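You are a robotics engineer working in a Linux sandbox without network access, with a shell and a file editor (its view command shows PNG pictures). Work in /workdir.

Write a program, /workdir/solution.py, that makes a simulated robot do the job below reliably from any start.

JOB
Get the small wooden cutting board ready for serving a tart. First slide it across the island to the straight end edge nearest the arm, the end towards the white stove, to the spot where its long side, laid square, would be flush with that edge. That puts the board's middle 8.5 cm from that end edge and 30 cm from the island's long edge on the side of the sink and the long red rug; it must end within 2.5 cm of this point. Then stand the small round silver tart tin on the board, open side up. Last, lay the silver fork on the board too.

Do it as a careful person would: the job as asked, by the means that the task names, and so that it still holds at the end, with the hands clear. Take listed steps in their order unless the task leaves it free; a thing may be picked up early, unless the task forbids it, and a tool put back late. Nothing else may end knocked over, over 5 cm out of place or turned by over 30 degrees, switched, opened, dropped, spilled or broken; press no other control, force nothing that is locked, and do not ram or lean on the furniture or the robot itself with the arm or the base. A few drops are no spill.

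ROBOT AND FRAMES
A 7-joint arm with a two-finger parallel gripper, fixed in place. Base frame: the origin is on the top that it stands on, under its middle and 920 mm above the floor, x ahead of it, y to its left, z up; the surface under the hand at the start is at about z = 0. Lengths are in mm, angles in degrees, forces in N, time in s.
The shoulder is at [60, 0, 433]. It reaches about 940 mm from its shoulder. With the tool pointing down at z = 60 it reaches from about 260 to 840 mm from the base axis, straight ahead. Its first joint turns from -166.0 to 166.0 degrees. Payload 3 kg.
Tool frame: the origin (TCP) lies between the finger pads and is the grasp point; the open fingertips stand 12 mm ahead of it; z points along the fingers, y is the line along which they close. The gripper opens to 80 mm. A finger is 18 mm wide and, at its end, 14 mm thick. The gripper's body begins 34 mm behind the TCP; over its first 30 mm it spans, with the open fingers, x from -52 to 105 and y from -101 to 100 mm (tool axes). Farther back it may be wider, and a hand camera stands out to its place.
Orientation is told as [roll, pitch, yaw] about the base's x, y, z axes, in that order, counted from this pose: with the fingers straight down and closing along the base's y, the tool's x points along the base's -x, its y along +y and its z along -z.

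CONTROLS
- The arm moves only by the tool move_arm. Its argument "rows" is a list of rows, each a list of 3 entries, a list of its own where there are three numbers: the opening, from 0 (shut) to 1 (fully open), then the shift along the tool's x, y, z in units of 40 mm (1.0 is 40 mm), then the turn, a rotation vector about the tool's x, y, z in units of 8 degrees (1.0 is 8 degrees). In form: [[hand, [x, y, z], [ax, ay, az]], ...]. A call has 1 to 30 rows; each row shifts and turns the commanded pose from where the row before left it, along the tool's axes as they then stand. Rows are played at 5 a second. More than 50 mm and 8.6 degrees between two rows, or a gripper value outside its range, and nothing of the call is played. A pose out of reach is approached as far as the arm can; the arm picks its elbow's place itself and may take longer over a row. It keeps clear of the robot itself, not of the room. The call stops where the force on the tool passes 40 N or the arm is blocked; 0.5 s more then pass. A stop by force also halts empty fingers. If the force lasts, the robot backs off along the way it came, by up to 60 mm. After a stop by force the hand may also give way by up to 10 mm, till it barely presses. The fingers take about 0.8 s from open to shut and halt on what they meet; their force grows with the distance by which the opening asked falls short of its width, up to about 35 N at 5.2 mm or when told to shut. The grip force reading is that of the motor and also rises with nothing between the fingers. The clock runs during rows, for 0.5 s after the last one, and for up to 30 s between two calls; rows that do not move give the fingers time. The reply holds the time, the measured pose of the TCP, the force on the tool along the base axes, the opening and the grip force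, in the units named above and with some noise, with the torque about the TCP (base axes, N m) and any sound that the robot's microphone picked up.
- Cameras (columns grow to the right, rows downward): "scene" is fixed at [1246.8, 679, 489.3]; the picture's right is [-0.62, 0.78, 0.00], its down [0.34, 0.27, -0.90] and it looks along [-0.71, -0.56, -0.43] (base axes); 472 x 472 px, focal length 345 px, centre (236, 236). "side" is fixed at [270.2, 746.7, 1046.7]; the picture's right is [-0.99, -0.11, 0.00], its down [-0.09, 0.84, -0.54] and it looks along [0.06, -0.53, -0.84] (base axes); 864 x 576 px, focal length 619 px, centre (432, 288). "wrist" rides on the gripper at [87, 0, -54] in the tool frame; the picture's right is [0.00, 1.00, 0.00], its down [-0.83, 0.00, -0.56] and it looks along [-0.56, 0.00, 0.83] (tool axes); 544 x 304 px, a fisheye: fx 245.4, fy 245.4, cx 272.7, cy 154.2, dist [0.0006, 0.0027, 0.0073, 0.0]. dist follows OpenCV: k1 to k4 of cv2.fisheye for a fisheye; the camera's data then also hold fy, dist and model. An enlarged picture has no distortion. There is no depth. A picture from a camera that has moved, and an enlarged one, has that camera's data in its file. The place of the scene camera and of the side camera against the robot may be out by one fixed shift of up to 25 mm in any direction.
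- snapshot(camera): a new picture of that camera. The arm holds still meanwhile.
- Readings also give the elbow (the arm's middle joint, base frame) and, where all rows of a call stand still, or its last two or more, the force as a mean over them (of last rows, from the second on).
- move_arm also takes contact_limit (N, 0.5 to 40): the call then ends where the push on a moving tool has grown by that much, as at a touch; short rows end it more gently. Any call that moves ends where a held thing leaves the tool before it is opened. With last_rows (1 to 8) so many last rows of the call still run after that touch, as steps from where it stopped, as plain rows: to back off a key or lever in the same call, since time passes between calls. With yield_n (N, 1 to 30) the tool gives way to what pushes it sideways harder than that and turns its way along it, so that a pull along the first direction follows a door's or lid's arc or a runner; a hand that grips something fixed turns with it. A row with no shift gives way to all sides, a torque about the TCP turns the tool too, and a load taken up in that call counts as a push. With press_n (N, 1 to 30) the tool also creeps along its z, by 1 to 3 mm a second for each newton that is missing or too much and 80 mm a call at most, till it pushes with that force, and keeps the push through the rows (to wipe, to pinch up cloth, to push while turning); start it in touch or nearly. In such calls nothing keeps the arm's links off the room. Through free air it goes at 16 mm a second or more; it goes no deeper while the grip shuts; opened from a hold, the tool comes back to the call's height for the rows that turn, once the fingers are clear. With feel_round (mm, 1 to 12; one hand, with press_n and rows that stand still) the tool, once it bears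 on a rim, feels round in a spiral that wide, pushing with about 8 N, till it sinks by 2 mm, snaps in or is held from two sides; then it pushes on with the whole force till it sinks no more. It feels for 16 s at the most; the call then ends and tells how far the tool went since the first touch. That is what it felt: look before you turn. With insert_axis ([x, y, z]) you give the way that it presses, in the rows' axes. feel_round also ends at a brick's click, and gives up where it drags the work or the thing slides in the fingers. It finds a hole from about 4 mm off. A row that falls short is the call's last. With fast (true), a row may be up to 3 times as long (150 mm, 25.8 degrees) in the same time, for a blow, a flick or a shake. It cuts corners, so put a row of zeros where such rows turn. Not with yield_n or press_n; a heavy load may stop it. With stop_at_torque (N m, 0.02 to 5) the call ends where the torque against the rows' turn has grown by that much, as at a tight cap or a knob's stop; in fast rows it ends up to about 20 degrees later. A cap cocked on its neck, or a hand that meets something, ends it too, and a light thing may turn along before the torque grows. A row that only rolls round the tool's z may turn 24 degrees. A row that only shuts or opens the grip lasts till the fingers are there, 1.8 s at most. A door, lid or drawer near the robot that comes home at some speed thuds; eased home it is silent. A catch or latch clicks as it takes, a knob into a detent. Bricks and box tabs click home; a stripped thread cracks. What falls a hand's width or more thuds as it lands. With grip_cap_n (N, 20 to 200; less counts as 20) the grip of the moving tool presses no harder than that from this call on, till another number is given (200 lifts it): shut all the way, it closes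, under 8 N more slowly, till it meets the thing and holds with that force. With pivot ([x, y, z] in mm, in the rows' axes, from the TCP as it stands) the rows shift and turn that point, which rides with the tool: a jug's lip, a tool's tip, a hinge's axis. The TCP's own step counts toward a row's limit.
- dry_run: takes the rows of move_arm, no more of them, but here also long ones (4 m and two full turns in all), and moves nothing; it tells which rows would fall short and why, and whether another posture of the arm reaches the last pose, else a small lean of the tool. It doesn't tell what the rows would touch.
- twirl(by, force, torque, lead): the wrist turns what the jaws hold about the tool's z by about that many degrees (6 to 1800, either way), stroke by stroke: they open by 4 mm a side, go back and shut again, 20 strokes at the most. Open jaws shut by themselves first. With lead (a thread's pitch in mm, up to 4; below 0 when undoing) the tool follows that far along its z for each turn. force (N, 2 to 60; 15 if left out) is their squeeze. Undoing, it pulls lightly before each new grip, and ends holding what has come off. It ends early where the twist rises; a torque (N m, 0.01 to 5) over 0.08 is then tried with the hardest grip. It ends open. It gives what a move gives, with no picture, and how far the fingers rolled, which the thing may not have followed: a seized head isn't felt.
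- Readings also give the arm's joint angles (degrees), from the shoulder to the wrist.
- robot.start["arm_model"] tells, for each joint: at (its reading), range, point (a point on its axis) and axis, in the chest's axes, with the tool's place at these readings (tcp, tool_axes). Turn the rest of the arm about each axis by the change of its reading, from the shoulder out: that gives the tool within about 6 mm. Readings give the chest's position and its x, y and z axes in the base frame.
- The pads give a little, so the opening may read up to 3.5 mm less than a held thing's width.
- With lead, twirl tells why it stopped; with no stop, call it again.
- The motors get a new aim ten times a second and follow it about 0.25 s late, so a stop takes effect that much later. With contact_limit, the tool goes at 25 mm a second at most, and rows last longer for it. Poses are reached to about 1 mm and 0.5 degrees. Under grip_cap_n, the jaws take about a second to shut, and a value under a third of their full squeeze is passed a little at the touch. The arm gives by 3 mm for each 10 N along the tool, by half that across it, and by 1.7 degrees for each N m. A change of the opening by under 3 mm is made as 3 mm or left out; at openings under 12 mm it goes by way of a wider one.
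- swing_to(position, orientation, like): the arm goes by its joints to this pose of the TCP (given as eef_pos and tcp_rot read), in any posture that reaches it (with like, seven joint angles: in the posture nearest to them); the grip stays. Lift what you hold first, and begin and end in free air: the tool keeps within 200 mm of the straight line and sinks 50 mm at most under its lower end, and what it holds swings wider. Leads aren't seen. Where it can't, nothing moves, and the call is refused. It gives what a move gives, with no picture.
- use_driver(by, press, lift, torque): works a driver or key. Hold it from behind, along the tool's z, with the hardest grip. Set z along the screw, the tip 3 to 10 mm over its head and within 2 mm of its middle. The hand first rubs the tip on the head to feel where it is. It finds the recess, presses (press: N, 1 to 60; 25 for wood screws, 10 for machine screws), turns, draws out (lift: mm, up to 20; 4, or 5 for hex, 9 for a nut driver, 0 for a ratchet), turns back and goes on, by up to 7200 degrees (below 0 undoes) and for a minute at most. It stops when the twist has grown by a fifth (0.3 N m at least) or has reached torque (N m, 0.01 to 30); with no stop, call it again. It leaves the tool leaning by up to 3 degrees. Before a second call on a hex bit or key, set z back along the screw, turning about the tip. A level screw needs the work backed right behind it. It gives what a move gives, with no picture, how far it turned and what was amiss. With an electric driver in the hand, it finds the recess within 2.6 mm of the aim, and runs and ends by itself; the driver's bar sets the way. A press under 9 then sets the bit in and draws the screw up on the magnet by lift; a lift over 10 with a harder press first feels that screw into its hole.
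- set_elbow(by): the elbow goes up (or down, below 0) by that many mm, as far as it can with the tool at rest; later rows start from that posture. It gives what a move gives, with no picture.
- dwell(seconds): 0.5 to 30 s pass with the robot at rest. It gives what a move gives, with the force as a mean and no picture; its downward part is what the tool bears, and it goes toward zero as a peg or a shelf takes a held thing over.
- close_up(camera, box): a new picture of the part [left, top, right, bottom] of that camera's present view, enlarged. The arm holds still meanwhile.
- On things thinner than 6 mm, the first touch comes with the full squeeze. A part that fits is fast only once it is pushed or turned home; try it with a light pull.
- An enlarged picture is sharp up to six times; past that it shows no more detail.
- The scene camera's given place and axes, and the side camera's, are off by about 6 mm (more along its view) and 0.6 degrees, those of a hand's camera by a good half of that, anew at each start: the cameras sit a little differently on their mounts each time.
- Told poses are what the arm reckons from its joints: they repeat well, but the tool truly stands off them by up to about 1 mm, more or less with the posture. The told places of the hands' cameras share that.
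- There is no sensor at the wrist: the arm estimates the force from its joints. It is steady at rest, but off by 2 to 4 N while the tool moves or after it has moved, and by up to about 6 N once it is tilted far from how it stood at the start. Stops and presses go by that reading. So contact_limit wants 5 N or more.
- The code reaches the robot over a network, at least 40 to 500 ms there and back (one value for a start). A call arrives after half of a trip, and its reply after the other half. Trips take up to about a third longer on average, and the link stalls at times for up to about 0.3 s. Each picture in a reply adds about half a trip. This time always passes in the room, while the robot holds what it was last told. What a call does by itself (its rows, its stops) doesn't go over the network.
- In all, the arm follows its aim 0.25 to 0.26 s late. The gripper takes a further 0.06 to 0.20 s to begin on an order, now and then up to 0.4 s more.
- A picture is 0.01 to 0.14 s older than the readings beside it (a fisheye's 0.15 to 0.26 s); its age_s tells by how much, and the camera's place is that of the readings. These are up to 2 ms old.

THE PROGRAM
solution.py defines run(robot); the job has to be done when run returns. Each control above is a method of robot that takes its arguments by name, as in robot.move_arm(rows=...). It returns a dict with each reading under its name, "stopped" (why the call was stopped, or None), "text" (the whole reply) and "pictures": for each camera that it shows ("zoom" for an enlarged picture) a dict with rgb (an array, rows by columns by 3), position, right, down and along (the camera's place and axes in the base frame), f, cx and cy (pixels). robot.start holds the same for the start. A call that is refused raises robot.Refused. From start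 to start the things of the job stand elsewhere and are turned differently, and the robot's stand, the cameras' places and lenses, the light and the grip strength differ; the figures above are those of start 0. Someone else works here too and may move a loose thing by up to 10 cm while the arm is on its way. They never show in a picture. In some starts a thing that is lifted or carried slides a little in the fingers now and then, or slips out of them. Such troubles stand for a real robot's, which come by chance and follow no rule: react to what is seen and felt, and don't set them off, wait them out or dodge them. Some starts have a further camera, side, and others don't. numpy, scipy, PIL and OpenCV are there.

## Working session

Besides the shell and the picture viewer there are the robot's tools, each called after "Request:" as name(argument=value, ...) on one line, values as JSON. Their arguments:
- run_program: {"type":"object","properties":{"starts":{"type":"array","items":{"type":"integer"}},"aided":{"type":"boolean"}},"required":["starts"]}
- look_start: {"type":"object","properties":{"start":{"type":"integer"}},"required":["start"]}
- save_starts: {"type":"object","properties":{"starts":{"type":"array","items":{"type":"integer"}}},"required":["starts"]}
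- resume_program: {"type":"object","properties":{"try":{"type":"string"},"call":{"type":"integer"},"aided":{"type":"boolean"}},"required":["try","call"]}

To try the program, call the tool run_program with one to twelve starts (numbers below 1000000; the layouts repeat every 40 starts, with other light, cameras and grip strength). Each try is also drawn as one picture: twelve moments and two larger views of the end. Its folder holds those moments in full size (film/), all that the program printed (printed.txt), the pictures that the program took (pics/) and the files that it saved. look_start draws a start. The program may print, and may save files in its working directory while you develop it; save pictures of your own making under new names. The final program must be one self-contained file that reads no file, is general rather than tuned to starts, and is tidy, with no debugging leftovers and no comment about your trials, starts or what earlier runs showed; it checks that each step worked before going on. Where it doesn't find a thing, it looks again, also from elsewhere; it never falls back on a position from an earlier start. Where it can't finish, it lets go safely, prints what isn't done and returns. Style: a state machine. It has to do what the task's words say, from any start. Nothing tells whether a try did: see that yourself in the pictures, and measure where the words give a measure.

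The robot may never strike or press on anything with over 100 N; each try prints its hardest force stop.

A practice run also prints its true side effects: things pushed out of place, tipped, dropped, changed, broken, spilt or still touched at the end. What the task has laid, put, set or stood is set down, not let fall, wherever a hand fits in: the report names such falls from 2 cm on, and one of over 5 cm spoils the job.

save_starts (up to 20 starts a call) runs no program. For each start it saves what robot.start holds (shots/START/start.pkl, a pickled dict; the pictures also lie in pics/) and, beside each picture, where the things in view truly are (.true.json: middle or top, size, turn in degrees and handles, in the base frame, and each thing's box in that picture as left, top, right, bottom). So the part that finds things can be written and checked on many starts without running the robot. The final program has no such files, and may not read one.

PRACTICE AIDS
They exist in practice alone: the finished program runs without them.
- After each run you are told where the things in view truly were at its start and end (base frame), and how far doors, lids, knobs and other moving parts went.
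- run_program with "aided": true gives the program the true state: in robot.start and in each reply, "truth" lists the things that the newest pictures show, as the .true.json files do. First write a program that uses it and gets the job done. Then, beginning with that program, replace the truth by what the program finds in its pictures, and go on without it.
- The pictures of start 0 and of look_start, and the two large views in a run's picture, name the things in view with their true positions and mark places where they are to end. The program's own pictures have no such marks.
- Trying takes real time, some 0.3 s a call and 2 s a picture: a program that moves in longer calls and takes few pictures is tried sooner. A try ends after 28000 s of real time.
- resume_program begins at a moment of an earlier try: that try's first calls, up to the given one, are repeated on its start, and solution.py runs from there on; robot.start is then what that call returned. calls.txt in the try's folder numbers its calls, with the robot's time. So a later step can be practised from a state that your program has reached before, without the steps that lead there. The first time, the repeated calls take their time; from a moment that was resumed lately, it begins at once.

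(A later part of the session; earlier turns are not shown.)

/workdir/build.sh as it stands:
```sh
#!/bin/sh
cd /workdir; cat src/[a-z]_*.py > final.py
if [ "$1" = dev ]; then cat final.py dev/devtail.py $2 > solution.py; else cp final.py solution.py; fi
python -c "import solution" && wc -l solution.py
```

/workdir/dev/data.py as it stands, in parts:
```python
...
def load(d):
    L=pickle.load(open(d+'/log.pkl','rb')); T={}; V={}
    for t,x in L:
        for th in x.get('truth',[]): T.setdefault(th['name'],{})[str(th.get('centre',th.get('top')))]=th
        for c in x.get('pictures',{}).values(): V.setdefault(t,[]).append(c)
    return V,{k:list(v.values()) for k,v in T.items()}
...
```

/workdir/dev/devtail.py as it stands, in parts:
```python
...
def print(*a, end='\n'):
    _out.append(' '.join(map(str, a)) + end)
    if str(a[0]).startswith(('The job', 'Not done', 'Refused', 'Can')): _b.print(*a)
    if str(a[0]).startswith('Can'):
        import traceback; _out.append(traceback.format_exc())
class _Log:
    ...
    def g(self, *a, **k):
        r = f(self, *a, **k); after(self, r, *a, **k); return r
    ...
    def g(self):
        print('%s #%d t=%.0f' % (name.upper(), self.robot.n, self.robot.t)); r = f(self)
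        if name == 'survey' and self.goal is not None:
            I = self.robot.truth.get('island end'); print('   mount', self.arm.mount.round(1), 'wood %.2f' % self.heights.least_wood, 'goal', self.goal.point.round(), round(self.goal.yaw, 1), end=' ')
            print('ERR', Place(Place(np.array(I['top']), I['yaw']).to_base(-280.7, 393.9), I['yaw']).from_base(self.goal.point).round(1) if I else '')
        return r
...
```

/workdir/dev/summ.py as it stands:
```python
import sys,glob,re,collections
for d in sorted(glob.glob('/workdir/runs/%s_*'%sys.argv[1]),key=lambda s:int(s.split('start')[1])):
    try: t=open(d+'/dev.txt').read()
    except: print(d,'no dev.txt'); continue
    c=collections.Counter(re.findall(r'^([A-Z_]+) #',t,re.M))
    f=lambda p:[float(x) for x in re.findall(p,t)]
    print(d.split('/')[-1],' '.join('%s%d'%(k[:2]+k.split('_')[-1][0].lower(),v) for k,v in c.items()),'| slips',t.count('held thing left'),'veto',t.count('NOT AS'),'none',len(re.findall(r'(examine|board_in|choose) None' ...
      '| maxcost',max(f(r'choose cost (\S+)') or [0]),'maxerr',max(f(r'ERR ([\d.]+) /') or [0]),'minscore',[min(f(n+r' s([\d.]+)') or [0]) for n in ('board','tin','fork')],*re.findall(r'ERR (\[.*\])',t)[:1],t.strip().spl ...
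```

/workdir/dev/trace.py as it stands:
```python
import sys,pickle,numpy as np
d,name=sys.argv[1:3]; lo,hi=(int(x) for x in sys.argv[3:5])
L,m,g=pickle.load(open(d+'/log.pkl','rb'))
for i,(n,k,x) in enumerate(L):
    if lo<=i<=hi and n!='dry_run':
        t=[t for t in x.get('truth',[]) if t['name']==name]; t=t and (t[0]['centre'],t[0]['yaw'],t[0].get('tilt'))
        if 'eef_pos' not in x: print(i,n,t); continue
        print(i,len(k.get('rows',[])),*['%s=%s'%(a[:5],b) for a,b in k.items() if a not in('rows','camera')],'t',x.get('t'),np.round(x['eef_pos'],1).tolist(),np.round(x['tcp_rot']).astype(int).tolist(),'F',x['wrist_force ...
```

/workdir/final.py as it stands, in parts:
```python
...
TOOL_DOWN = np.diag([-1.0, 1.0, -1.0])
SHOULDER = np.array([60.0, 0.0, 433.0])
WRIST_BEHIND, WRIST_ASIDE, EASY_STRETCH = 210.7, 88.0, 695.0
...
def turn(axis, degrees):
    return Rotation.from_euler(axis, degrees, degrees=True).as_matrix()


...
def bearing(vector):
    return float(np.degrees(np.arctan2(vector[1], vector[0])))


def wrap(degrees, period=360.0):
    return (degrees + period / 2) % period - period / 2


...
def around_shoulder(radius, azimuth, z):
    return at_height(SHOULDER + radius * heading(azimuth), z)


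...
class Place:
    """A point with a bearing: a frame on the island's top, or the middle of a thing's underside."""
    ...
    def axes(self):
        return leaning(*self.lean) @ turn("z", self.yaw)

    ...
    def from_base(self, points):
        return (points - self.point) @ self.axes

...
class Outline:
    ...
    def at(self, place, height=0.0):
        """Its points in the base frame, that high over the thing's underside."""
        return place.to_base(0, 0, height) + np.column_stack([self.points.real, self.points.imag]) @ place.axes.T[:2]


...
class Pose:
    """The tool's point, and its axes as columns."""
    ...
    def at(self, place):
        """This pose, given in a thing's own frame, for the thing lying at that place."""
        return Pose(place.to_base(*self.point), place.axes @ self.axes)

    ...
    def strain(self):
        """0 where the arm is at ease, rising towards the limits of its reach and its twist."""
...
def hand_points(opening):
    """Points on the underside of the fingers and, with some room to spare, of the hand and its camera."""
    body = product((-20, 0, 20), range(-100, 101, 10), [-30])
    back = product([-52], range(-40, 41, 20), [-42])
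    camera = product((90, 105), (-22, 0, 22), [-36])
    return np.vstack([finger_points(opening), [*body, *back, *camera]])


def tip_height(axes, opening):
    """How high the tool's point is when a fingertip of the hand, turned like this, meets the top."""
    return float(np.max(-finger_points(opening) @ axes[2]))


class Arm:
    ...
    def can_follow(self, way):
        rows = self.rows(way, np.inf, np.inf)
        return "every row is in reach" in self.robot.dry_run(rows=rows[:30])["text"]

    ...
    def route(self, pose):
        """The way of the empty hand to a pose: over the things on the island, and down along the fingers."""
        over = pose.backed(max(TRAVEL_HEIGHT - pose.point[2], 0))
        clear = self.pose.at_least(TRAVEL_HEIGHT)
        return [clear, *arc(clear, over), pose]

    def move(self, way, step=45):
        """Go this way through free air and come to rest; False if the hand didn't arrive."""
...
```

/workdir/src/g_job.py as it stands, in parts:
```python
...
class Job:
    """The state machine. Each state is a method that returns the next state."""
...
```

Request:
run_program(starts=[230,270,200,201,202,203,204,205,206,207,208,209], aided=true)

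```text
start 230: the program ran to its end; ended at 269 s after 922 calls; force stops 0; side effects: none; picture: runs/030_start230/film.png
truly, at the start (base frame, mm): bread board middle [182.0, 390.0, 11.0], turned -45.0 degrees; island end top [389.0, 92.0, 0.0], turned -45.0 degrees; tart tin middle [835.0, -36.0, 12.0], turned 117.0 degrees; silver fork middle [887.0, -135.0, 5.0], turned 42.0 degrees; dish cloth middle [469.0, 170.0, 1.0], its own corners [[304.0, 161.0, 1.0], [472.0, 8.0, 1.0], [627.0, 177.0, 1.0], [459.0, 330.0, 1.0]], 100% lying open; top island drawer middle [160.0, 406.0, -174.0], slid to 0.0 (shut 0.0, open 390.0); wooden spoon middle [672.0, 64.0, 4.0], turned 40.0 degrees
truly, at the end (base frame, mm): bread board middle [468.0, 570.0, 11.0], turned -44.0 degrees; island end top [389.0, 92.0, 0.0], turned -45.0 degrees; tart tin middle [449.0, 611.0, 34.0], turned -174.0 degrees; silver fork middle [920.0, -184.0, 5.0], turned 41.0 degrees; silver soup spoon middle [707.0, -212.0, 4.0], turned -40.0 degrees; walnut middle [789.0, 65.0, 13.0], turned -52.0 degrees; walnut middle [591.0, -119.0, 13.0], turned -58.0 degrees; walnut middle [867.0, 115.0, 13.0], turned -46.0 degrees; wooden spoon middle [672.0, 64.0, 4.0], turned 40.0 degrees; cake plate middle [539.0, -313.0, 17.0], turned -45.0 degrees; cake plate middle [539.0, -312.0, 10.0], turned -45.0 degrees
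truly, parts that move: top island drawer slides from 0 (shut) to 390 (open) mm: 0 at the start, 0 to 0 on the way, 0 at the end; second island drawer slides from 0 (shut) to 390 (open) mm: 0 at the start, 0 to 0 on the way, 0 at the end
Not done: lay the fork on the board.

start 270: the program ran to its end; ended at 201 s after 118 calls; force stops 2, the hardest at 40 N; side effects: none; picture: runs/030_start270/film.png
truly, at the start (base frame, mm): bread board middle [182.0, 390.0, 11.0], turned -45.0 degrees; island end top [389.0, 92.0, 0.0], turned -45.0 degrees; tart tin middle [835.0, -36.0, 12.0], turned 117.0 degrees; silver fork middle [887.0, -135.0, 5.0], turned 42.0 degrees; dish cloth middle [469.0, 170.0, 1.0], its own corners [[304.0, 161.0, 1.0], [472.0, 8.0, 1.0], [627.0, 177.0, 1.0], [459.0, 330.0, 1.0]], 100% lying open; top island drawer middle [160.0, 406.0, -174.0], slid to 0.0 (shut 0.0, open 390.0)
truly, at the end (base frame, mm): bread board middle [466.0, 565.0, 11.0], turned -49.0 degrees; island end top [389.0, 92.0, 0.0], turned -45.0 degrees; tart tin middle [448.0, 609.0, 34.0], turned -179.0 degrees; silver fork middle [430.0, 526.0, 27.0], turned 131.0 degrees; dish cloth middle [469.0, 170.0, 1.0], its own corners [[304.0, 161.0, 1.0], [472.0, 8.0, 1.0], [627.0, 177.0, 1.0], [459.0, 330.0, 1.0]], 100% lying open
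truly, parts that move: top island drawer slides from 0 (shut) to 390 (open) mm: 0 at the start, 0 to 0 on the way, 0 at the end
The job is done.

start 200: the program ran to its end; ended at 205 s after 116 calls; force stops 0; side effects: none; picture: runs/030_start200/film.png
truly, at the start (base frame, mm): bread board middle [85.0, 374.0, 11.0], turned -45.0 degrees; island end top [389.0, 92.0, 0.0], turned -45.0 degrees; tart tin middle [897.0, 5.0, 12.0], turned 81.0 degrees; silver fork middle [823.0, -174.0, 5.0], turned -50.0 degrees; dish cloth middle [469.0, 170.0, 1.0], its own corners [[304.0, 161.0, 1.0], [472.0, 8.0, 1.0], [627.0, 177.0, 1.0], [459.0, 330.0, 1.0]], 100% lying open; wooden spoon middle [672.0, 64.0, 4.0], turned 40.0 degrees
truly, at the end (base frame, mm): bread board middle [468.0, 566.0, 11.0], turned -49.0 degrees; island end top [389.0, 92.0, 0.0], turned -45.0 degrees; tart tin middle [452.0, 609.0, 34.0], turned 149.0 degrees; silver fork middle [431.0, 530.0, 27.0], turned 132.0 degrees; dish cloth middle [469.0, 170.0, 1.0], its own corners [[304.0, 161.0, 1.0], [472.0, 8.0, 1.0], [627.0, 177.0, 1.0], [459.0, 330.0, 1.0]], 100% lying open
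truly, parts that move: top island drawer slides from 0 (shut) to 390 (open) mm: 0 at the start, 0 to 0 on the way, 0 at the end; bowl drawer slides from 0 (shut) to 390 (open) mm: 0 at the start, 0 to 0 on the way, 0 at the end; second island drawer slides from 0 (shut) to 390 (open) mm: 0 at the start, 0 to 0 on the way, 0 at the end
The job is done.

start 201: the program ran to its end; ended at 148 s after 84 calls; force stops 0; side effects: none; picture: runs/030_start201/film.png
truly, at the start (base frame, mm): bread board middle [109.0, 575.0, 11.0], turned -45.0 degrees; island end top [283.0, 127.0, 0.0], turned -45.0 degrees; tart tin middle [774.0, -77.0, 12.0], turned 76.0 degrees; silver fork middle [636.0, -127.0, 5.0], turned -49.0 degrees; wooden spoon middle [566.0, 99.0, 4.0], turned 40.0 degrees; walnut middle [683.0, 101.0, 13.0], turned -52.0 degrees; walnut middle [485.0, -84.0, 13.0], turned -58.0 degrees; walnut middle [761.0, 151.0, 13.0], turned -46.0 degrees; dish cloth middle [363.0, 206.0, 1.0], its own corners [[198.0, 196.0, 1.0], [365.0, 44.0, 1.0], [521.0, 212.0, 1.0], [353.0, 365.0, 1.0]], 100% lying open; silver soup spoon middle [601.0, -177.0, 4.0], turned -40.0 degrees; cake plate middle [433.0, -277.0, 17.0], turned -45.0 degrees; cake plate middle [433.0, -277.0, 10.0], turned -45.0 degrees
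truly, at the end (base frame, mm): bread board middle [357.0, 608.0, 11.0], turned -43.0 degrees; island end top [283.0, 127.0, 0.0], turned -45.0 degrees; tart tin middle [363.0, 621.0, 34.0], turned 132.0 degrees; silver fork middle [335.0, 559.0, 27.0], turned 137.0 degrees; dish cloth middle [363.0, 206.0, 1.0], its own corners [[198.0, 196.0, 1.0], [365.0, 44.0, 1.0], [521.0, 212.0, 1.0], [353.0, 365.0, 1.0]], 100% lying open
truly, parts that move: second island drawer slides from 0 (shut) to 390 (open) mm: 0 at the start, 0 to 0 on the way, 0 at the end
The job is done.

start 202: the program ran to its end; ended at 164 s after 92 calls; force stops 0; side effects: none; picture: runs/030_start202/film.png
truly, at the start (base frame, mm): bread board middle [205.0, 413.0, 11.0], turned -45.0 degrees; island end top [318.0, 92.0, 0.0], turned -45.0 degrees; tart tin middle [858.0, -95.0, 12.0], turned -31.0 degrees; silver fork middle [718.0, -147.0, 5.0], turned -34.0 degrees; cake plate middle [469.0, -313.0, 17.0], turned -45.0 degrees; cake plate middle [469.0, -312.0, 10.0], turned -45.0 degrees; walnut middle [521.0, -119.0, 13.0], turned -58.0 degrees; silver soup spoon middle [636.0, -212.0, 4.0], turned -40.0 degrees; kitchen roll middle [113.0, -240.0, 125.0], turned -45.0 degrees; soup bowl middle [320.0, -489.0, 31.0], turned -48.0 degrees; wooden spoon middle [601.0, 64.0, 4.0], turned 40.0 degrees
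truly, at the end (base frame, mm): bread board middle [397.0, 574.0, 11.0], turned -44.0 degrees; island end top [318.0, 92.0, 0.0], turned -45.0 degrees; tart tin middle [376.0, 613.0, 34.0], turned 53.0 degrees; silver fork middle [361.0, 535.0, 27.0], turned 135.0 degrees; dish cloth middle [399.0, 170.0, 1.0], its own corners [[233.0, 161.0, 1.0], [401.0, 8.0, 1.0], [556.0, 177.0, 1.0], [388.0, 330.0, 1.0]], 100% lying open
truly, parts that move: top island drawer slides from 0 (shut) to 390 (open) mm: 0 at the start, 0 to 0 on the way, 0 at the end; second island drawer slides from 0 (shut) to 390 (open) mm: 0 at the start, 0 to 0 on the way, 0 at the end
The job is done.

start 203: the program ran to its end; ended at 182 s after 104 calls; force stops 1, the hardest at 42 N; side effects: none; picture: runs/030_start203/film.png
truly, at the start (base frame, mm): bread board middle [151.0, 272.0, 11.0], turned -45.0 degrees; island end top [389.0, 92.0, 0.0], turned -45.0 degrees; tart tin middle [854.0, -42.0, 12.0], turned 17.0 degrees; silver fork middle [769.0, -145.0, 5.0], turned -63.0 degrees; wooden spoon middle [672.0, 64.0, 4.0], turned 40.0 degrees; walnut middle [591.0, -119.0, 13.0], turned -58.0 degrees; dish cloth middle [469.0, 170.0, 1.0], its own corners [[304.0, 161.0, 1.0], [472.0, 8.0, 1.0], [627.0, 177.0, 1.0], [459.0, 330.0, 1.0]], 100% lying open; walnut middle [789.0, 65.0, 13.0], turned -52.0 degrees; walnut middle [867.0, 115.0, 13.0], turned -46.0 degrees; silver soup spoon middle [707.0, -212.0, 4.0], turned -40.0 degrees; cake plate middle [539.0, -313.0, 17.0], turned -45.0 degrees; cake plate middle [539.0, -312.0, 10.0], turned -45.0 degrees
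truly, at the end (base frame, mm): bread board middle [467.0, 567.0, 11.0], turned -48.0 degrees; island end top [389.0, 92.0, 0.0], turned -45.0 degrees; tart tin middle [449.0, 608.0, 34.0], turned 89.0 degrees; silver fork middle [428.0, 531.0, 27.0], turned 131.0 degrees; dish cloth middle [469.0, 170.0, 1.0], its own corners [[304.0, 161.0, 1.0], [472.0, 8.0, 1.0], [627.0, 177.0, 1.0], [459.0, 330.0, 1.0]], 100% lying open
truly, parts that move: top island drawer slides from 0 (shut) to 390 (open) mm: 0 at the start, 0 to 0 on the way, 0 at the end; bowl drawer slides from 0 (shut) to 390 (open) mm: 0 at the start, 0 to 0 on the way, 0 at the end; second island drawer slides from 0 (shut) to 390 (open) mm: 0 at the start, 0 to 0 on the way, 0 at the end
The job is done.

start 204: the program ran to its end; ended at 221 s after 102 calls; force stops 0; side effects: none; picture: runs/030_start204/film.png
truly, at the start (base frame, mm): bread board middle [44.0, 488.0, 11.0], turned -45.0 degrees; island end top [354.0, 127.0, 0.0], turned -45.0 degrees; tart tin middle [783.0, -1.0, 12.0], turned 129.0 degrees; silver fork middle [827.0, -132.0, 5.0], turned 43.0 degrees; dish cloth middle [434.0, 206.0, 1.0], its own corners [[268.0, 196.0, 1.0], [436.0, 44.0, 1.0], [591.0, 212.0, 1.0], [423.0, 365.0, 1.0]], 100% lying open
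truly, at the end (base frame, mm): bread board middle [437.0, 607.0, 11.0], turned -45.0 degrees; island end top [354.0, 127.0, 0.0], turned -45.0 degrees; tart tin middle [419.0, 648.0, 34.0], turned -157.0 degrees; silver fork middle [403.0, 564.0, 27.0], turned 136.0 degrees; dish cloth middle [434.0, 206.0, 1.0], its own corners [[268.0, 196.0, 1.0], [436.0, 44.0, 1.0], [591.0, 212.0, 1.0], [423.0, 365.0, 1.0]], 100% lying open
truly, parts that move: bowl drawer slides from 0 (shut) to 390 (open) mm: 0 at the start, 0 to 0 on the way, 0 at the end; second island drawer slides from 0 (shut) to 390 (open) mm: 0 at the start, 0 to 0 on the way, 0 at the end
The job is done.

start 205: the program ran to its end; ended at 161 s after 96 calls; force stops 1, the hardest at 40 N; side effects: none; picture: runs/030_start205/film.png
truly, at the start (base frame, mm): bread board middle [269.0, 234.0, 11.0], turned -90.0 degrees; island end top [190.0, -110.0, 0.0], turned -90.0 degrees; tart tin middle [590.0, -534.0, 12.0], turned 152.0 degrees; silver fork middle [287.0, -619.0, 5.0], turned -90.0 degrees; wooden spoon middle [370.0, -330.0, 4.0], turned -5.0 degrees; walnut middle [454.0, -412.0, 13.0], turned -97.0 degrees; walnut middle [544.0, -432.0, 13.0], turned -91.0 degrees; dish cloth middle [302.0, -112.0, 1.0], its own corners [[178.0, -1.0, 1.0], [189.0, -228.0, 1.0], [418.0, -218.0, 1.0], [407.0, 8.0, 1.0]], 100% lying open; walnut middle [184.0, -402.0, 13.0], turned -103.0 degrees
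truly, at the end (base frame, mm): bread board middle [583.0, 170.0, 11.0], turned -90.0 degrees; island end top [190.0, -110.0, 0.0], turned -90.0 degrees; tart tin middle [600.0, 220.0, 34.0], turned -123.0 degrees; silver fork middle [529.0, 168.0, 27.0], turned 88.0 degrees; dish cloth middle [302.0, -112.0, 1.0], its own corners [[178.0, -1.0, 1.0], [189.0, -228.0, 1.0], [418.0, -218.0, 1.0], [407.0, 8.0, 1.0]], 100% lying open
truly, parts that move: second island drawer slides from 0 (shut) to 390 (open) mm: 0 at the start, 0 to 0 on the way, 0 at the end
The job is done.

start 206: the program ran to its end; ended at 161 s after 86 calls; force stops 0; side effects: none; picture: runs/030_start206/film.png
truly, at the start (base frame, mm): bread board middle [133.0, 432.0, 11.0], turned -45.0 degrees; island end top [354.0, 57.0, 0.0], turned -45.0 degrees; tart tin middle [863.0, -82.0, 12.0], turned -100.0 degrees; silver fork middle [788.0, -169.0, 5.0], turned 121.0 degrees; walnut middle [556.0, -154.0, 13.0], turned -58.0 degrees; wooden spoon middle [636.0, 29.0, 4.0], turned 40.0 degrees; dish cloth middle [434.0, 135.0, 1.0], its own corners [[268.0, 125.0, 1.0], [436.0, -27.0, 1.0], [591.0, 142.0, 1.0], [423.0, 294.0, 1.0]], 100% lying open; walnut middle [754.0, 30.0, 13.0], turned -52.0 degrees; cake plate middle [504.0, -348.0, 17.0], turned -45.0 degrees; cake plate middle [504.0, -348.0, 10.0], turned -45.0 degrees; silver soup spoon middle [672.0, -247.0, 4.0], turned -40.0 degrees; knob middle [149.0, -276.0, 275.0], turned -45.0 degrees; kitchen roll middle [149.0, -276.0, 125.0], turned -45.0 degrees
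truly, at the end (base frame, mm): bread board middle [437.0, 545.0, 11.0], turned -44.0 degrees; island end top [354.0, 57.0, 0.0], turned -45.0 degrees; tart tin middle [419.0, 584.0, 34.0], turned -41.0 degrees; silver fork middle [391.0, 500.0, 27.0], turned -44.0 degrees; dish cloth middle [434.0, 135.0, 1.0], its own corners [[268.0, 125.0, 1.0], [436.0, -27.0, 1.0], [591.0, 142.0, 1.0], [423.0, 294.0, 1.0]], 100% lying open
truly, parts that move: top island drawer slides from 0 (shut) to 390 (open) mm: 0 at the start, 0 to 0 on the way, 0 at the end; second island drawer slides from 0 (shut) to 390 (open) mm: 0 at the start, 0 to 0 on the way, 0 at the end
The job is done.

start 207: the program ran to its end; ended at 147 s after 84 calls; force stops 0; side effects: none; picture: runs/030_start207/film.png
truly, at the start (base frame, mm): bread board middle [183.0, 528.0, 11.0], turned -45.0 degrees; island end top [354.0, 57.0, 0.0], turned -45.0 degrees; tart tin middle [906.0, -67.0, 12.0], turned 109.0 degrees; silver fork middle [692.0, -169.0, 5.0], turned -36.0 degrees; walnut middle [556.0, -154.0, 13.0], turned -58.0 degrees; cake plate middle [504.0, -348.0, 17.0], turned -45.0 degrees; cake plate middle [504.0, -348.0, 10.0], turned -45.0 degrees; silver soup spoon middle [672.0, -247.0, 4.0], turned -40.0 degrees; wooden spoon middle [636.0, 29.0, 4.0], turned 40.0 degrees; walnut middle [754.0, 30.0, 13.0], turned -52.0 degrees; knob middle [149.0, -276.0, 275.0], turned -45.0 degrees; dish cloth middle [434.0, 135.0, 1.0], its own corners [[268.0, 125.0, 1.0], [436.0, -27.0, 1.0], [591.0, 142.0, 1.0], [423.0, 294.0, 1.0]], 100% lying open; kitchen roll middle [149.0, -276.0, 125.0], turned -45.0 degrees; soup bowl middle [355.0, -525.0,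 31.0], turned -48.0 degrees; kitchen roll stand middle [149.0, -276.0, 138.0], turned -45.0 degrees
truly, at the end (base frame, mm): bread board middle [432.0, 536.0, 11.0], turned -44.0 degrees; island end top [354.0, 57.0, 0.0], turned -45.0 degrees; tart tin middle [413.0, 576.0, 34.0], turned 169.0 degrees; silver fork middle [398.0, 495.0, 27.0], turned 137.0 degrees; dish cloth middle [434.0, 135.0, 1.0], its own corners [[268.0, 125.0, 1.0], [436.0, -27.0, 1.0], [591.0, 142.0, 1.0], [423.0, 294.0, 1.0]], 100% lying open
truly, parts that move: top island drawer slides from 0 (shut) to 390 (open) mm: 0 at the start, 0 to 0 on the way, 0 at the end; second island drawer slides from 0 (shut) to 390 (open) mm: 0 at the start, 0 to 0 on the way, 0 at the end
The job is done.

start 208: the program ran to its end; ended at 224 s after 107 calls; force stops 0; side effects: none; picture: runs/030_start208/film.png
truly, at the start (base frame, mm): bread board middle [288.0, 639.0, 11.0], turned -45.0 degrees; island end top [283.0, 127.0, 0.0], turned -45.0 degrees; tart tin middle [870.0, -28.0, 12.0], turned 58.0 degrees; silver fork middle [682.0, -57.0, 5.0], turned 168.0 degrees; wooden spoon middle [566.0, 99.0, 4.0], turned 40.0 degrees; dish cloth middle [363.0, 205.0, 1.0], its own corners [[198.0, 196.0, 1.0], [365.0, 43.0, 1.0], [521.0, 212.0, 1.0], [353.0, 365.0, 1.0]], 100% lying open; walnut middle [683.0, 101.0, 13.0], turned -52.0 degrees; walnut middle [761.0, 150.0, 13.0], turned -46.0 degrees; walnut middle [485.0, -84.0, 13.0], turned -58.0 degrees
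truly, at the end (base frame, mm): bread board middle [362.0, 607.0, 11.0], turned -45.0 degrees; island end top [283.0, 127.0, 0.0], turned -45.0 degrees; tart tin middle [339.0, 651.0, 34.0], turned 150.0 degrees; silver fork middle [317.0, 563.0, 27.0], turned -44.0 degrees; dish cloth middle [363.0, 205.0, 1.0], its own corners [[198.0, 196.0, 1.0], [365.0, 43.0, 1.0], [521.0, 212.0, 1.0], [353.0, 365.0, 1.0]], 100% lying open
The job is done.

start 209: the program ran to its end; ended at 164 s after 84 calls; force stops 0; side effects: none; picture: runs/030_start209/film.png
truly, at the start (base frame, mm): bread board middle [314.0, 547.0, 11.0], turned -45.0 degrees; island end top [389.0, 92.0, 0.0], turned -45.0 degrees; tart tin middle [917.0, 27.0, 12.0], turned 168.0 degrees; silver fork middle [799.0, -202.0, 5.0], turned -38.0 degrees; walnut middle [591.0, -119.0, 13.0], turned -58.0 degrees; wooden spoon middle [672.0, 64.0, 4.0], turned 40.0 degrees; dish cloth middle [469.0, 170.0, 1.0], its own corners [[304.0, 161.0, 1.0], [472.0, 8.0, 1.0], [627.0, 177.0, 1.0], [459.0, 330.0, 1.0]], 100% lying open; walnut middle [789.0, 65.0, 13.0], turned -52.0 degrees; cake plate middle [539.0, -313.0, 17.0], turned -45.0 degrees; silver soup spoon middle [707.0, -212.0, 4.0], turned -40.0 degrees; cake plate middle [539.0, -312.0, 10.0], turned -45.0 degrees; knob middle [184.0, -240.0, 275.0], turned -45.0 degrees; walnut middle [867.0, 115.0, 13.0], turned -46.0 degrees; kitchen roll middle [184.0, -240.0, 125.0], turned -45.0 degrees
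truly, at the end (base frame, mm): bread board middle [464.0, 571.0, 11.0], turned -43.0 degrees; island end top [389.0, 92.0, 0.0], turned -45.0 degrees; tart tin middle [441.0, 613.0, 34.0], turned -126.0 degrees; silver fork middle [431.0, 531.0, 27.0], turned 136.0 degrees; dish cloth middle [469.0, 170.0, 1.0], its own corners [[304.0, 161.0, 1.0], [472.0, 8.0, 1.0], [627.0, 177.0, 1.0], [459.0, 330.0, 1.0]], 100% lying open
truly, parts that move: top island drawer slides from 0 (shut) to 390 (open) mm: 0 at the start, 0 to 0 on the way, 0 at the end; second island drawer slides from 0 (shut) to 390 (open) mm: 0 at the start, 0 to 0 on the way, 0 at the end
The job is done.
```

```bash
cd /workdir; python dev/summ.py 030 | cut -c1-250; sed -n '/examine silver/,$p' runs/030_start230/dev.txt | grep -v '^FIND_' | cut -c1-260 | head -34; python dev/trace.py runs/030_start230 'silver fork' 90 125 | cut -c1-200
```

```text
030_start200 SUs1 FIb6 SLb1 FIt8 PIu4 CAc4 SEd2 | slips 2 veto 0 none 0 dry 0 movefail 0 otherstops 0 | maxcost 1.9 maxerr 3.2 minscore [0.74, 0.84, 0.7] [0.9 3.  0. ] The job is done. end t=204 calls 116
030_start201 SUs1 FIb4 SLb1 FIt6 PIu3 CAc2 SEd1 | slips 1 veto 2 none 0 dry 0 movefail 0 otherstops 0 | maxcost 7.8 maxerr 3.2 minscore [0.71, 0.8, 0.83] [-0.7  2.4  0. ] The job is done. end t=147 calls 84
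030_start202 SUs1 FIb6 SLb2 FIt5 PIu2 CAc2 SEd2 | slips 0 veto 0 none 0 dry 0 movefail 0 otherstops 0 | maxcost 1.6 maxerr 4.0 minscore [0.77, 0.88, 0.78] [-1.2  2.6  0. ] The job is done. end t=162 calls 92
030_start203 SUs1 FIb6 SLb3 FIt5 PIu2 CAc2 SEd2 | slips 0 veto 0 none 0 dry 0 movefail 0 otherstops 1 | maxcost 5.7 maxerr 2.6 minscore [0.61, 0.89, 0.81] [-1.2  0.4  0. ] The job is done. end t=180 calls 104
030_start204 SUs1 FIb5 SLb1 FIt7 PIu3 CAc3 SEd2 | slips 1 veto 0 none 0 dry 0 movefail 0 otherstops 0 | maxcost 3.7 maxerr 2.7 minscore [0.71, 0.91, 0.77] [-0.6  0.6  0. ] The job is done. end t=218 calls 102
030_start205 SUs1 FIb5 SLb2 FIt5 PIu2 CAc2 SEd2 | slips 0 veto 0 none 0 dry 0 movefail 0 otherstops 1 | maxcost 3.4 maxerr 3.6 minscore [0.67, 0.82, 0.81] [-1.3  1.5  0. ] The job is done. end t=160 calls 96
030_start206 SUs1 FIb4 SLb1 FIt5 PIu2 CAc2 SEd2 | slips 0 veto 0 none 0 dry 0 movefail 0 otherstops 0 | maxcost 2.7 maxerr 2.5 minscore [0.73, 0.82, 0.8] [0.9 0.5 0. ] The job is done. end t=159 calls 86
030_start207 SUs1 FIb4 SLb1 FIt5 PIu2 CAc2 SEd2 | slips 0 veto 0 none 0 dry 0 movefail 0 otherstops 0 | maxcost 1.7 maxerr 3.9 minscore [0.74, 0.89, 0.81] [-0.8  0.6  0. ] The job is done. end t=146 calls 84
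030_start208 SUs1 FIb5 SLb1 FIt7 PIu4 CAc3 SEd2 | slips 1 veto 0 none 0 dry 0 movefail 0 otherstops 0 | maxcost 1.9 maxerr 2.1 minscore [0.72, 0.87, 0.85] [0.7 0.1 0. ] The job is done. end t=222 calls 107
030_start209 SUs1 FIb4 SLb1 FIt5 PIu2 CAc2 SEd2 | slips 0 veto 0 none 0 dry 0 movefail 0 otherstops 0 | maxcost 4.0 maxerr 3.1 minscore [0.74, 0.86, 0.84] [-0.2  0.5  0. ] The job is done. end t=161 calls 84
030_start230 SUs1 FIb4 SLb2 FIt34 PIu32 CAc1 SEd1 GIu1 | slips 0 veto 1 none 30 dry 750 movefail 0 otherstops 0 | maxcost 45.2 maxerr 2.7 minscore [0.77, 0.86, 0.59] [0.6 0.6 0. ] Not done: lay the fork on the board. end t=269 calls 922
030_start270 SUs1 FIb6 SLb3 FIt6 PIu3 CAc2 SEd2 BRn1 | slips 0 veto 0 none 0 dry 0 movefail 0 otherstops 2 | maxcost 51.0 maxerr 3.5 minscore [0.73, 0.88, 0.65] [-0.5  1.2  0. ] The job is done. end t=200 calls 118
   examine silver fork s0.59 at [793, -200, 0] yaw 86 ERR 1.8 / -1.0 (tilt 0) 0
PICK_UP #75 t=126
   choose cost 45.2 (best 45.2) att [ 11. -28.  22.] strain 0.0 gripcost 40.2
   NOT AS EXPECTED; go on False
   examine silver fork s0.73 at [851, -211, 0] yaw 85 ERR 2.2 / -0.8 (tilt 0) 0
PICK_UP #81 t=134
      dry: would fall short: row 4, 5 (row 4: the arm is stretched; short by 24.0 mm and 0.0 degrees; no clear posture reaches the last pose from here)
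      dry: would fall short: row 5, 6 (row 5: the arm is stretched; short by 41.0 mm and 0.0 degrees; no clear posture reaches the last pose from here)
      dry: would fall short: row 4, 5 (row 4: the arm is stretched; short by 36.0 mm and 0.0 degrees; no clear posture reaches the last pose from here)
      dry: would fall short: row 5, 6 (row 5: the arm is stretched; short by 55.0 mm and 0.0 degrees; no clear posture reaches the last pose from here)
      dry: would fall short: row 5, 6 (row 5: the arm is stretched; short by 81.0 mm and 0.0 degrees; no clear posture reaches the last pose from here)
      dry: would fall short: row 11, 12 (row 11: joint 2, 7 at its end (1 is at the shoulder); short by 25.0 mm and 0.0 degrees; no clear posture reaches the last pose from here)
      dry: would fall short: row 4, 5 (row 4: the arm is stretched; short by 55.0 mm and 0.0 degrees; no clear posture reaches the last pose from here)
      dry: would fall short: row 4, 5 (row 4: the arm is stretched; short by 43.0 mm and 0.0 degrees; no clear posture reaches the last pose from here)
      dry: would fall short: row 5, 6 (row 5: the arm is stretched; short by 94.0 mm and 0.0 degrees; no clear posture reaches the last pose from here)
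      dry: would fall short: row 4, 5 (row 4: the arm is stretched; short by 75.0 mm and 0.0 degrees; no clear posture reaches the last pose from here)
      dry: would fall short: row 4, 5 (row 4: the arm is stretched; short by 63.0 mm and 0.0 degrees; no clear posture reaches the last pose from here)
      dry: would fall short: row 11, 12 (row 11: joint 7 at its end (1 is at the shoulder); short by 36.0 mm and 0.0 degrees; no clear posture reaches the last pose from here)
      dry: would fall short: row 4, 5 (row 4: the arm is stretched; short by 58.0 mm and 0.0 degrees; no clear posture reaches the last pose from here)
      dry: would fall short: row 12, 13 (row 12: joint 2, 7 at its end (1 is at the shoulder); short by 100.0 mm and 0.0 degrees; no clear posture reaches the last pose from here)
      dry: would fall short: row 4, 5, 6 (row 4: the arm is stretched; short by 16.0 mm and 5.0 degrees; no clear posture reaches the last pose from here)
      dry: would fall short: row 4, 5 (row 4: the arm is stretched; short by 83.0 mm and 0.0 degrees; no clear posture reaches the last pose from here)
      dry: would fall short: row 4, 5 (row 4: the arm is stretched; short by 78.0 mm and 0.0 degrees; no clear posture reaches the last pose from here)
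      dry: would fall short: row 3, 4, 5 (row 3: the arm is stretched; short by 4.0 mm and 1.0 degrees; no clear posture reaches the last pose from here)
      dry: would fall short: row 4, 5, 6, 7 (row 4: the arm is stretched; short by 16.0 mm and 6.0 degrees; no clear posture reaches the last pose from here)
      dry: would fall short: row 11, 12 (row 11: joint 7 at its end (1 is at the shoulder); short by 55.0 mm and 0.0 degrees; no clear posture reaches the last pose from here)
      dry: would fall short: row 5, 6 (row 5: the arm is stretched; short by 104.0 mm and 1.0 degrees; no clear posture reaches the last pose from here)
      dry: would fall short: row 11, 12 (row 11: joint 2, 7 at its end (1 is at the shoulder); short by 44.0 mm and 0.0 degrees; no clear posture reaches the last pose from here)
      dry: would fall short: row 12, 13 (row 12: joint 2, 7 at its end (1 is at the shoulder); short by 95.0 mm and 0.0 degrees; no clear posture reaches the last pose from here)
      dry: would fall short: row 8, 9 (row 8: the arm is stretched; short by 82.0 mm and 0.0 degrees; no clear posture reaches the last pose from here)
      dry: would fall short: row 4, 5, 6, 7 (row 4: the arm is stretched; short by 22.0 mm and 9.0 degrees; no clear posture reaches the last pose from here)
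   choose None
   examine silver fork s0.70 at [851, -211, 0] yaw 85 ERR 2.4 / -0.8 (tilt 0) 0
PICK_UP #109 t=138
107 5 t 138.3 [853.1, -168.0, 238.7] [0, -8, -12] F [-0.8, -0.1, -1.9] gap 80.0 ([920.0, -184.0, 5.0], 41.0, 0)
108 snapshot ([920.0, -184.0, 5.0], 41.0, 0)
109 close_up ([920.0, -184.0, 5.0], 41.0, 0)
```

```bash
cd /workdir; cat > dev/moves.py <<'E'
import glob,pickle,numpy as np
seen=set()
for d in sorted(glob.glob('runs/*/log.pkl')):
    try: L,m,g=pickle.load(open(d,'rb'))
    except Exception as e: continue
    last={}; 
    for i,(n,k,x) in enumerate(L):
        for t in x.get('truth',[]) or []:
            if t['name'] not in('silver fork','tart tin'): continue
            c=np.array(t['centre']); nm=t['name']
            if nm in last:
                c0,y0,i0=last[nm]
                gripped=any(L[j][0]=='move_arm' and (L[j][1]['rows'][-1][0]==0) for j in range(max(i0-1,1),i+1))
                if 15<np.linalg.norm((c-c0)[:2])<130 and not gripped and c[2]<15 and c0[2]<15:
                    key=(nm,tuple(c0),tuple(c))
                    if key not in seen:
                        seen.add(key); print(d.split('/')[1],nm[-4:],'r %.0f -> %.0f'%(np.hypot(*c0[:2]),np.hypot(*c[:2])),'by %.0f'%np.linalg.norm((c-c0)[:2]),'dir %.0f'%((np.degrees(np.arctan2(*(c-c0)[1::-1])-np.arctan2(c0[1],c0[0]))+180)%360-180),'turn',t['yaw']-y0)
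            last[nm]=(c,t['yaw'],i)
E
python dev/moves.py; python - <<'E'
import sys; sys.path.insert(0,'/workdir')
import final as F, numpy as np
def stretch(p):
    z=p.axes[:,2]; s=F.SHOULDER-p.point+F.WRIST_BEHIND*z; a=s@z
    return np.hypot(a,np.linalg.norm(s-a*z)-F.WRIST_ASIDE)
for th,yaws in((F.TART_TIN,[0]),(F.SILVER_FORK,[0,30,50,70,90,130,180])):
  for yaw in yaws:
    for r in range(1000,700,-5):
        pl=F.Place(np.array([r,0,0.]),yaw)
        if min(g.take.at(pl).strain() for g in th.grips)<8: print(th.step,yaw,r);break
for lean in range(0,70,10):
    ax=F.turn('y',-lean)@F.TOOL_DOWN; h=F.tip_height(ax,0)
    print(lean,round(h,1),max(r for r in range(600,1100) if stretch(F.Pose(np.array([r,0,h]),ax))<706), 'lowest hand pt', round((F.hand_points(0)[12:]@ax.T)[:,2].min()+h,1))
E
```

```text
008_start3 fork r 783 -> 839 by 66 dir 32 turn 4.0
011_start0  tin r 897 -> 935 by 85 dir 66 turn 2.0
012_start5  tin r 796 -> 756 by 97 dir 117 turn -1.0
013_start12  tin r 875 -> 792 by 96 dir -151 turn 2.0
014_start10 fork r 707 -> 761 by 55 dir 4 turn -2.0
014_start13 fork r 691 -> 745 by 58 dir 24 turn 1.0
014_start15  tin r 836 -> 787 by 49 dir 170 turn -1.0
014_start17 fork r 676 -> 768 by 93 dir -7 turn 0.0
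019_start131 fork r 761 -> 750 by 90 dir 100 turn 0.0
019_start138  tin r 871 -> 926 by 81 dir -50 turn 3.0
022_start38  tin r 872 -> 792 by 89 dir 156 turn 1.0
023_start70  tin r 836 -> 882 by 97 dir 64 turn -1.0
023_start71  tin r 730 -> 758 by 100 dir -78 turn 0.0
025_start62  tin r 822 -> 872 by 52 dir -14 turn 0.0
025_start64 fork r 652 -> 712 by 83 dir 46 turn -1.0
028_start111 fork r 902 -> 817 by 86 dir 169 turn 1.0
029_start230  tin r 836 -> 807 by 80 dir -113 turn 0.0
030_start230 fork r 897 -> 938 by 59 dir -47 turn -1.0
stand the tart tin on the board 0 925
lay the fork on the board 0 930
lay the fork on the board 30 920
lay the fork on the board 50 910
lay the fork on the board 70 885
lay the fork on the board 90 855
lay the fork on the board 130 890
lay the fork on the board 180 900
0 12.0 821 lowest hand pt 42.0
10 13.4 851 lowest hand pt 30.6
20 14.4 874 lowest hand pt 12.3
30 14.9 889 lowest hand pt -6.4
40 15.0 895 lowest hand pt -24.9
50 14.6 890 lowest hand pt -42.7
60 13.8 874 lowest hand pt -59.1
```

```bash
cd /workdir; grep -v '^FIND_' runs/011_start0/dev.txt | sed -n '/examine tart/,$p' | cut -c1-200 | head -14; echo; grep -v '^FIND_' runs/019_start138/dev.txt | sed -n '/examine tart/,$p' | cut -c1-200 | head -14
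cat > dev/reach.py <<'E'

def _go(job):
    arm = job.arm; out = []
    arm.move(arm.route(Pose(np.array([760., -100, 120]), turn('y', -20) @ TOOL_DOWN)))
    for twist in (0, 180, 150):
        for lean in (25, 30, 35, 40, 45):
            ax = turn('z', -12) @ turn('y', -lean) @ turn('z', twist) @ TOOL_DOWN
            lo, hi = 780, 900
            for _ in range(7):
                r = (lo + hi) / 2; p = Pose(around_shoulder(r, -12, 18), ax)
                if arm.can_follow(arm.route(p)): lo = r
                else: hi = r
            p = Pose(around_shoulder(lo, -12, 18), ax); z = ax[:, 2]; s = SHOULDER - p.point + WRIST_BEHIND * z; a = s @ z
            _b.print(twist, lean, round(lo), round(np.hypot(a, np.linalg.norm(s - a * z) - WRIST_ASIDE), 1))
    _b.print([(j['range']) for j in job.robot.start['arm_model']['joints']] if 'joints' in job.robot.start['arm_model'] else job.robot.start['arm_model'])
Job.run = _go
E
./build.sh dev dev/reach.py
```

```text
   examine tart tin s0.88 at [700, -100, 0] yaw 0 ERR 1.6 / 0.0 (tilt 0) 0
PICK_UP #50 t=87
   choose cost 0.7 (best 0.7) att [ 10. -20. -64.] strain 0.0 gripcost 0.0
   hover None
   NOT AS EXPECTED; go on False
   examine tart tin s0.88 at [670, -20, 0] yaw 0 ERR 1.1 / 0.0 (tilt 0) 0
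PICK_UP #56 t=96
   choose cost 28.3 (best 28.3) att [-16. -33. -65.] strain 18.0 gripcost 9.0
   hover tart tin s0.64 at [665, -19, 0] yaw 0 ERR 5.8 / 0.0 (tilt 0)
   feel 0.3 q [13, 91, -18, 41, -15, 19, 92]
   grip 0 gap 5.4 force 35.1
CARRY #61 t=107
   via [[523.0, -300.0], [354.0, -100.0]]
      dry: would fall short: row 9 (row 9: joint 2, 7 at its end (1 is at the shoulder); short by 13.0 mm and 1.0 degrees; another posture of the arm reaches the last pose)

   examine tart tin s0.87 at [751, -95, 0] yaw 0 ERR 2.0 / 0.0 (tilt 0) 0
PICK_UP #40 t=74
   choose cost 0.7 (best 0.7) att [-10. -20.  63.] strain 0.0 gripcost 0.0
   feel 0.9 q [8, 80, -10, 56, -5, 26, -53]
   grip 0 gap 6.7 force 22.2
CARRY #45 t=86
   via [[573.0, -220.0], [286.0, -60.0]]
   choose cost 0.0 (best 0.0) att [-11. -21.  62.] strain 0.0 [-45.  18.  22.]
      #47 move_arm stopped: stopped in row 5: the held thing left the tool; the commanded pose is now the measured one | z 68.4 F [1.9, 1.4, -0.7] gap 0.0 []
   MOVE FAILED [812.  32.  68.] [381. 630.  71.] [13.2, 63.4, -12.5, 84.0, -7.2, 13.5, -49.6]
   grip 22 gap 22.0 force 0.1
   board_in bread board s0.75 at [-1, -1, 0] yaw 0 ERR 1.5 / 0.6 (tilt 0)
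   examine tart tin s0.86 at [726, -108, 0] yaw 0 ERR 2.3 / 0.0 (tilt 0) 0
PICK_UP #55 t=104
1310 solution.py
```

Request:
run_program(starts=[230], aided=true)

```text
start 230: the program ran to its end; ended at 11 s after 106 calls; force stops 0; side effects: none; picture: runs/031_start230/film.png
truly, at the start (base frame, mm): bread board middle [182.0, 390.0, 11.0], turned -45.0 degrees; island end top [389.0, 92.0, 0.0], turned -45.0 degrees; tart tin middle [835.0, -36.0, 12.0], turned 117.0 degrees; silver fork middle [887.0, -135.0, 5.0], turned 42.0 degrees; dish cloth middle [469.0, 170.0, 1.0], its own corners [[304.0, 161.0, 1.0], [472.0, 8.0, 1.0], [627.0, 177.0, 1.0], [459.0, 330.0, 1.0]], 100% lying open; top island drawer middle [160.0, 406.0, -174.0], slid to 0.0 (shut 0.0, open 390.0); wooden spoon middle [672.0, 64.0, 4.0], turned 40.0 degrees
truly, at the end (base frame, mm): bread board middle [182.0, 390.0, 11.0], turned -45.0 degrees; island end top [389.0, 92.0, 0.0], turned -45.0 degrees; tart tin middle [835.0, -36.0, 12.0], turned 117.0 degrees; silver fork middle [887.0, -135.0, 5.0], turned 42.0 degrees; silver soup spoon middle [707.0, -212.0, 4.0], turned -40.0 degrees; walnut middle [789.0, 65.0, 13.0], turned -52.0 degrees; walnut middle [591.0, -119.0, 13.0], turned -58.0 degrees; wooden spoon middle [672.0, 64.0, 4.0], turned 40.0 degrees; walnut middle [867.0, 115.0, 13.0], turned -46.0 degrees; cake plate middle [539.0, -313.0, 17.0], turned -45.0 degrees; cake plate middle [539.0, -312.0, 10.0], turned -45.0 degrees; dish cloth middle [469.0, 170.0, 1.0], its own corners [[304.0, 161.0, 1.0], [472.0, 8.0, 1.0], [627.0, 177.0, 1.0], [459.0, 330.0, 1.0]], 100% lying open
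truly, parts that move: top island drawer slides from 0 (shut) to 390 (open) mm: 0 at the start, 0 to 0 on the way, 0 at the end
0 25 838 718.5
0 30 845 718.5
0 35 849 718.8
0 40 850 717.9
0 45 848 716.8
180 25 838 718.5
180 30 845 718.5
180 35 849 718.8
180 40 850 717.9
180 45 848 716.8
150 25 838 718.5
150 30 845 718.5
150 35 848 718.0
150 40 850 717.9
150 45 848 716.8
{'at': [45.07, 2.2, 0.38, 158.2, 0.0, 19.63, 45.5], 'range': [[-164.0, 164.0], [-99.0, 99.0], [-164.0, 164.0], [6.0, 174.0], [-164.0, 164.0], [-33.0, 179.0], [-209.0, 119.0]], 'point': [[60.0, 0.0, 0.0], [60.0, 0.0, 0.0], [68.6, 8.6, 315.8], [126.4, 67.3, 312.6], [271.3, 214.6, -21.5], [271.3, 214.6, -21.5], [332.9, 277.3, -128.5]], 'axis': [[0.0, 0.0, 1.0], [-0.708, 0.7063, 0.0], [0.0272, 0.0272, 0.9993], [-0.7126, 0.7016, 0.0003], [0.2352, 0.2392, -0.9421], [-0.7126, 0.7016, 0.0002], [-0.0005, -0.0002, -1.0]], 'slides': [False, False, False, False, False, False, False], 'tcp': [332.9, 277.3, -228.5], 'tool_axes': [[-1.0, 0.0009, 0.0005], [0.0009, 1.0, -0.0002], [-0.0005, -0.0002, -1.0]]}
```

```bash
cd /workdir; python - <<'E'
import sys; sys.path.insert(0,'/workdir')
import final as F, numpy as np
from itertools import product
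def stretch(p):
    z=p.axes[:,2]; s=F.SHOULDER-p.point+F.WRIST_BEHIND*z; a=s@z
    return np.hypot(a,np.linalg.norm(s-a*z)-F.WRIST_ASIDE)
for pl in (F.Place(np.array([920,-184,0.]),41),F.Place(np.array([887,-135,0.]),42)):
  for along in (-40,-60,-70,-80):
    o=[]
    for skew in (0,-15,-22,-30,-45):
        best=[]
        for pitch in range(-30,1,5):
            ax=F.turn('z',skew)@F.turn('y',pitch)@F.TOOL_DOWN
            best.append((round(stretch(F.Pose(np.array([along,0,F.tip_height(ax,34)]),ax).at(pl))),pitch))
        o.append((skew,min(best)))
    print(along,o)
E
cat > dev/takes.py <<'E'
import glob,pickle,numpy as np,sys,collections
sys.path.insert(0,'/workdir'); import final as F
R=collections.defaultdict(list)
for d in sorted(glob.glob('runs/*/log.pkl')):
    try: L,m,g=pickle.load(open(d,'rb'))
    except Exception as e: continue
    for i,(n,k,x) in enumerate(L):
        if i>1 and n=='move_arm' and k['rows'][-1][0]==0 and L[i-1][0]=='move_arm' and abs(L[i-1][1]['rows'][-1][0]*80-34)<1:
            p=L[i-1][2]; t=[t for t in p.get('truth',[]) if t['name']=='silver fork']
            if not t or t[0]['centre'][2]>6: continue
            t=t[0]; ax=F.turn('xyz',p['tcp_rot'])@F.TOOL_DOWN
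            skew=abs(F.wrap(F.bearing(ax[:,1])-90-t['yaw'],180)); pitch=np.degrees(np.arccos(-ax[2,2]))
            l=F.Place(np.array(t['centre']),t['yaw']).from_base(np.array(p['eef_pos']))
            R[(int(round(skew/15))*15,int(round(pitch/5))*5)].append((int(x['finger_gap']>3),round(l[1])))
for k,v in sorted(R.items()): print(k,'%d/%d'%(sum(a for a,_ in v),len(v)),v if k[0] else '')
E
python dev/takes.py
```

```text
-40 [(0, (758, -30)), (-15, (744, -30)), (-22, (739, -30)), (-30, (735, -30)), (-45, (731, -30))]
-60 [(0, (749, -30)), (-15, (734, -30)), (-22, (729, -30)), (-30, (725, -30)), (-45, (721, -30))]
-70 [(0, (744, -30)), (-15, (730, -30)), (-22, (725, -30)), (-30, (720, -30)), (-45, (716, -30))]
-80 [(0, (740, -30)), (-15, (725, -30)), (-22, (720, -30)), (-30, (716, -30)), (-45, (711, -30))]
-40 [(0, (716, -30)), (-15, (703, -30)), (-22, (699, -30)), (-30, (695, -30)), (-45, (692, -30))]
-60 [(0, (707, -30)), (-15, (693, -30)), (-22, (689, -30)), (-30, (685, -30)), (-45, (681, -30))]
-70 [(0, (702, -30)), (-15, (688, -30)), (-22, (684, -30)), (-30, (680, -30)), (-45, (676, -30))]
-80 [(0, (697, -30)), (-15, (683, -30)), (-22, (679, -30)), (-30, (675, -30)), (-45, (671, -30))]
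(0, 0) 63/64 
(0, 5) 26/26 
(0, 10) 11/11 
(0, 15) 3/3 
(0, 20) 7/7 
(0, 25) 2/2 
(15, 20) 0/30 [(0, 9), (0, 7), (0, 9), (0, 5), (0, 6), (0, 8), (0, 8), (0, 6), (0, 8), (0, 6), (0, 8), (0, 7), (0, 8), (0, 6), (0, 8), (0, 6), (0, 8), (0, 6), (0, 8), (0, 6), (0, 7), (0, 6), (0, 7), (0, 6), (0, 6), (0, 8), (0, 8), (0, 6), (0, 8), (0, 6)]
(15, 25) 11/11 [(1, 3), (1, 1), (1, 1), (1, 1), (1, 2), (1, 2), (1, 2), (1, 1), (1, 1), (1, 3), (1, 0)]
(15, 30) 13/13 [(1, 1), (1, -1), (1, 2), (1, 0), (1, 0), (1, 1), (1, 1), (1, 0), (1, 1), (1, 2), (1, 2), (1, 0), (1, 3)]
(30, 5) 0/1 [(0, 1)]
(30, 15) 0/1 [(0, 0)]
(30, 20) 0/1 [(0, -2)]
(30, 25) 0/5 [(0, 2), (0, 4), (0, 4), (0, 1), (0, 3)]
(30, 30) 0/3 [(0, 1), (0, 2), (0, 3)]
```

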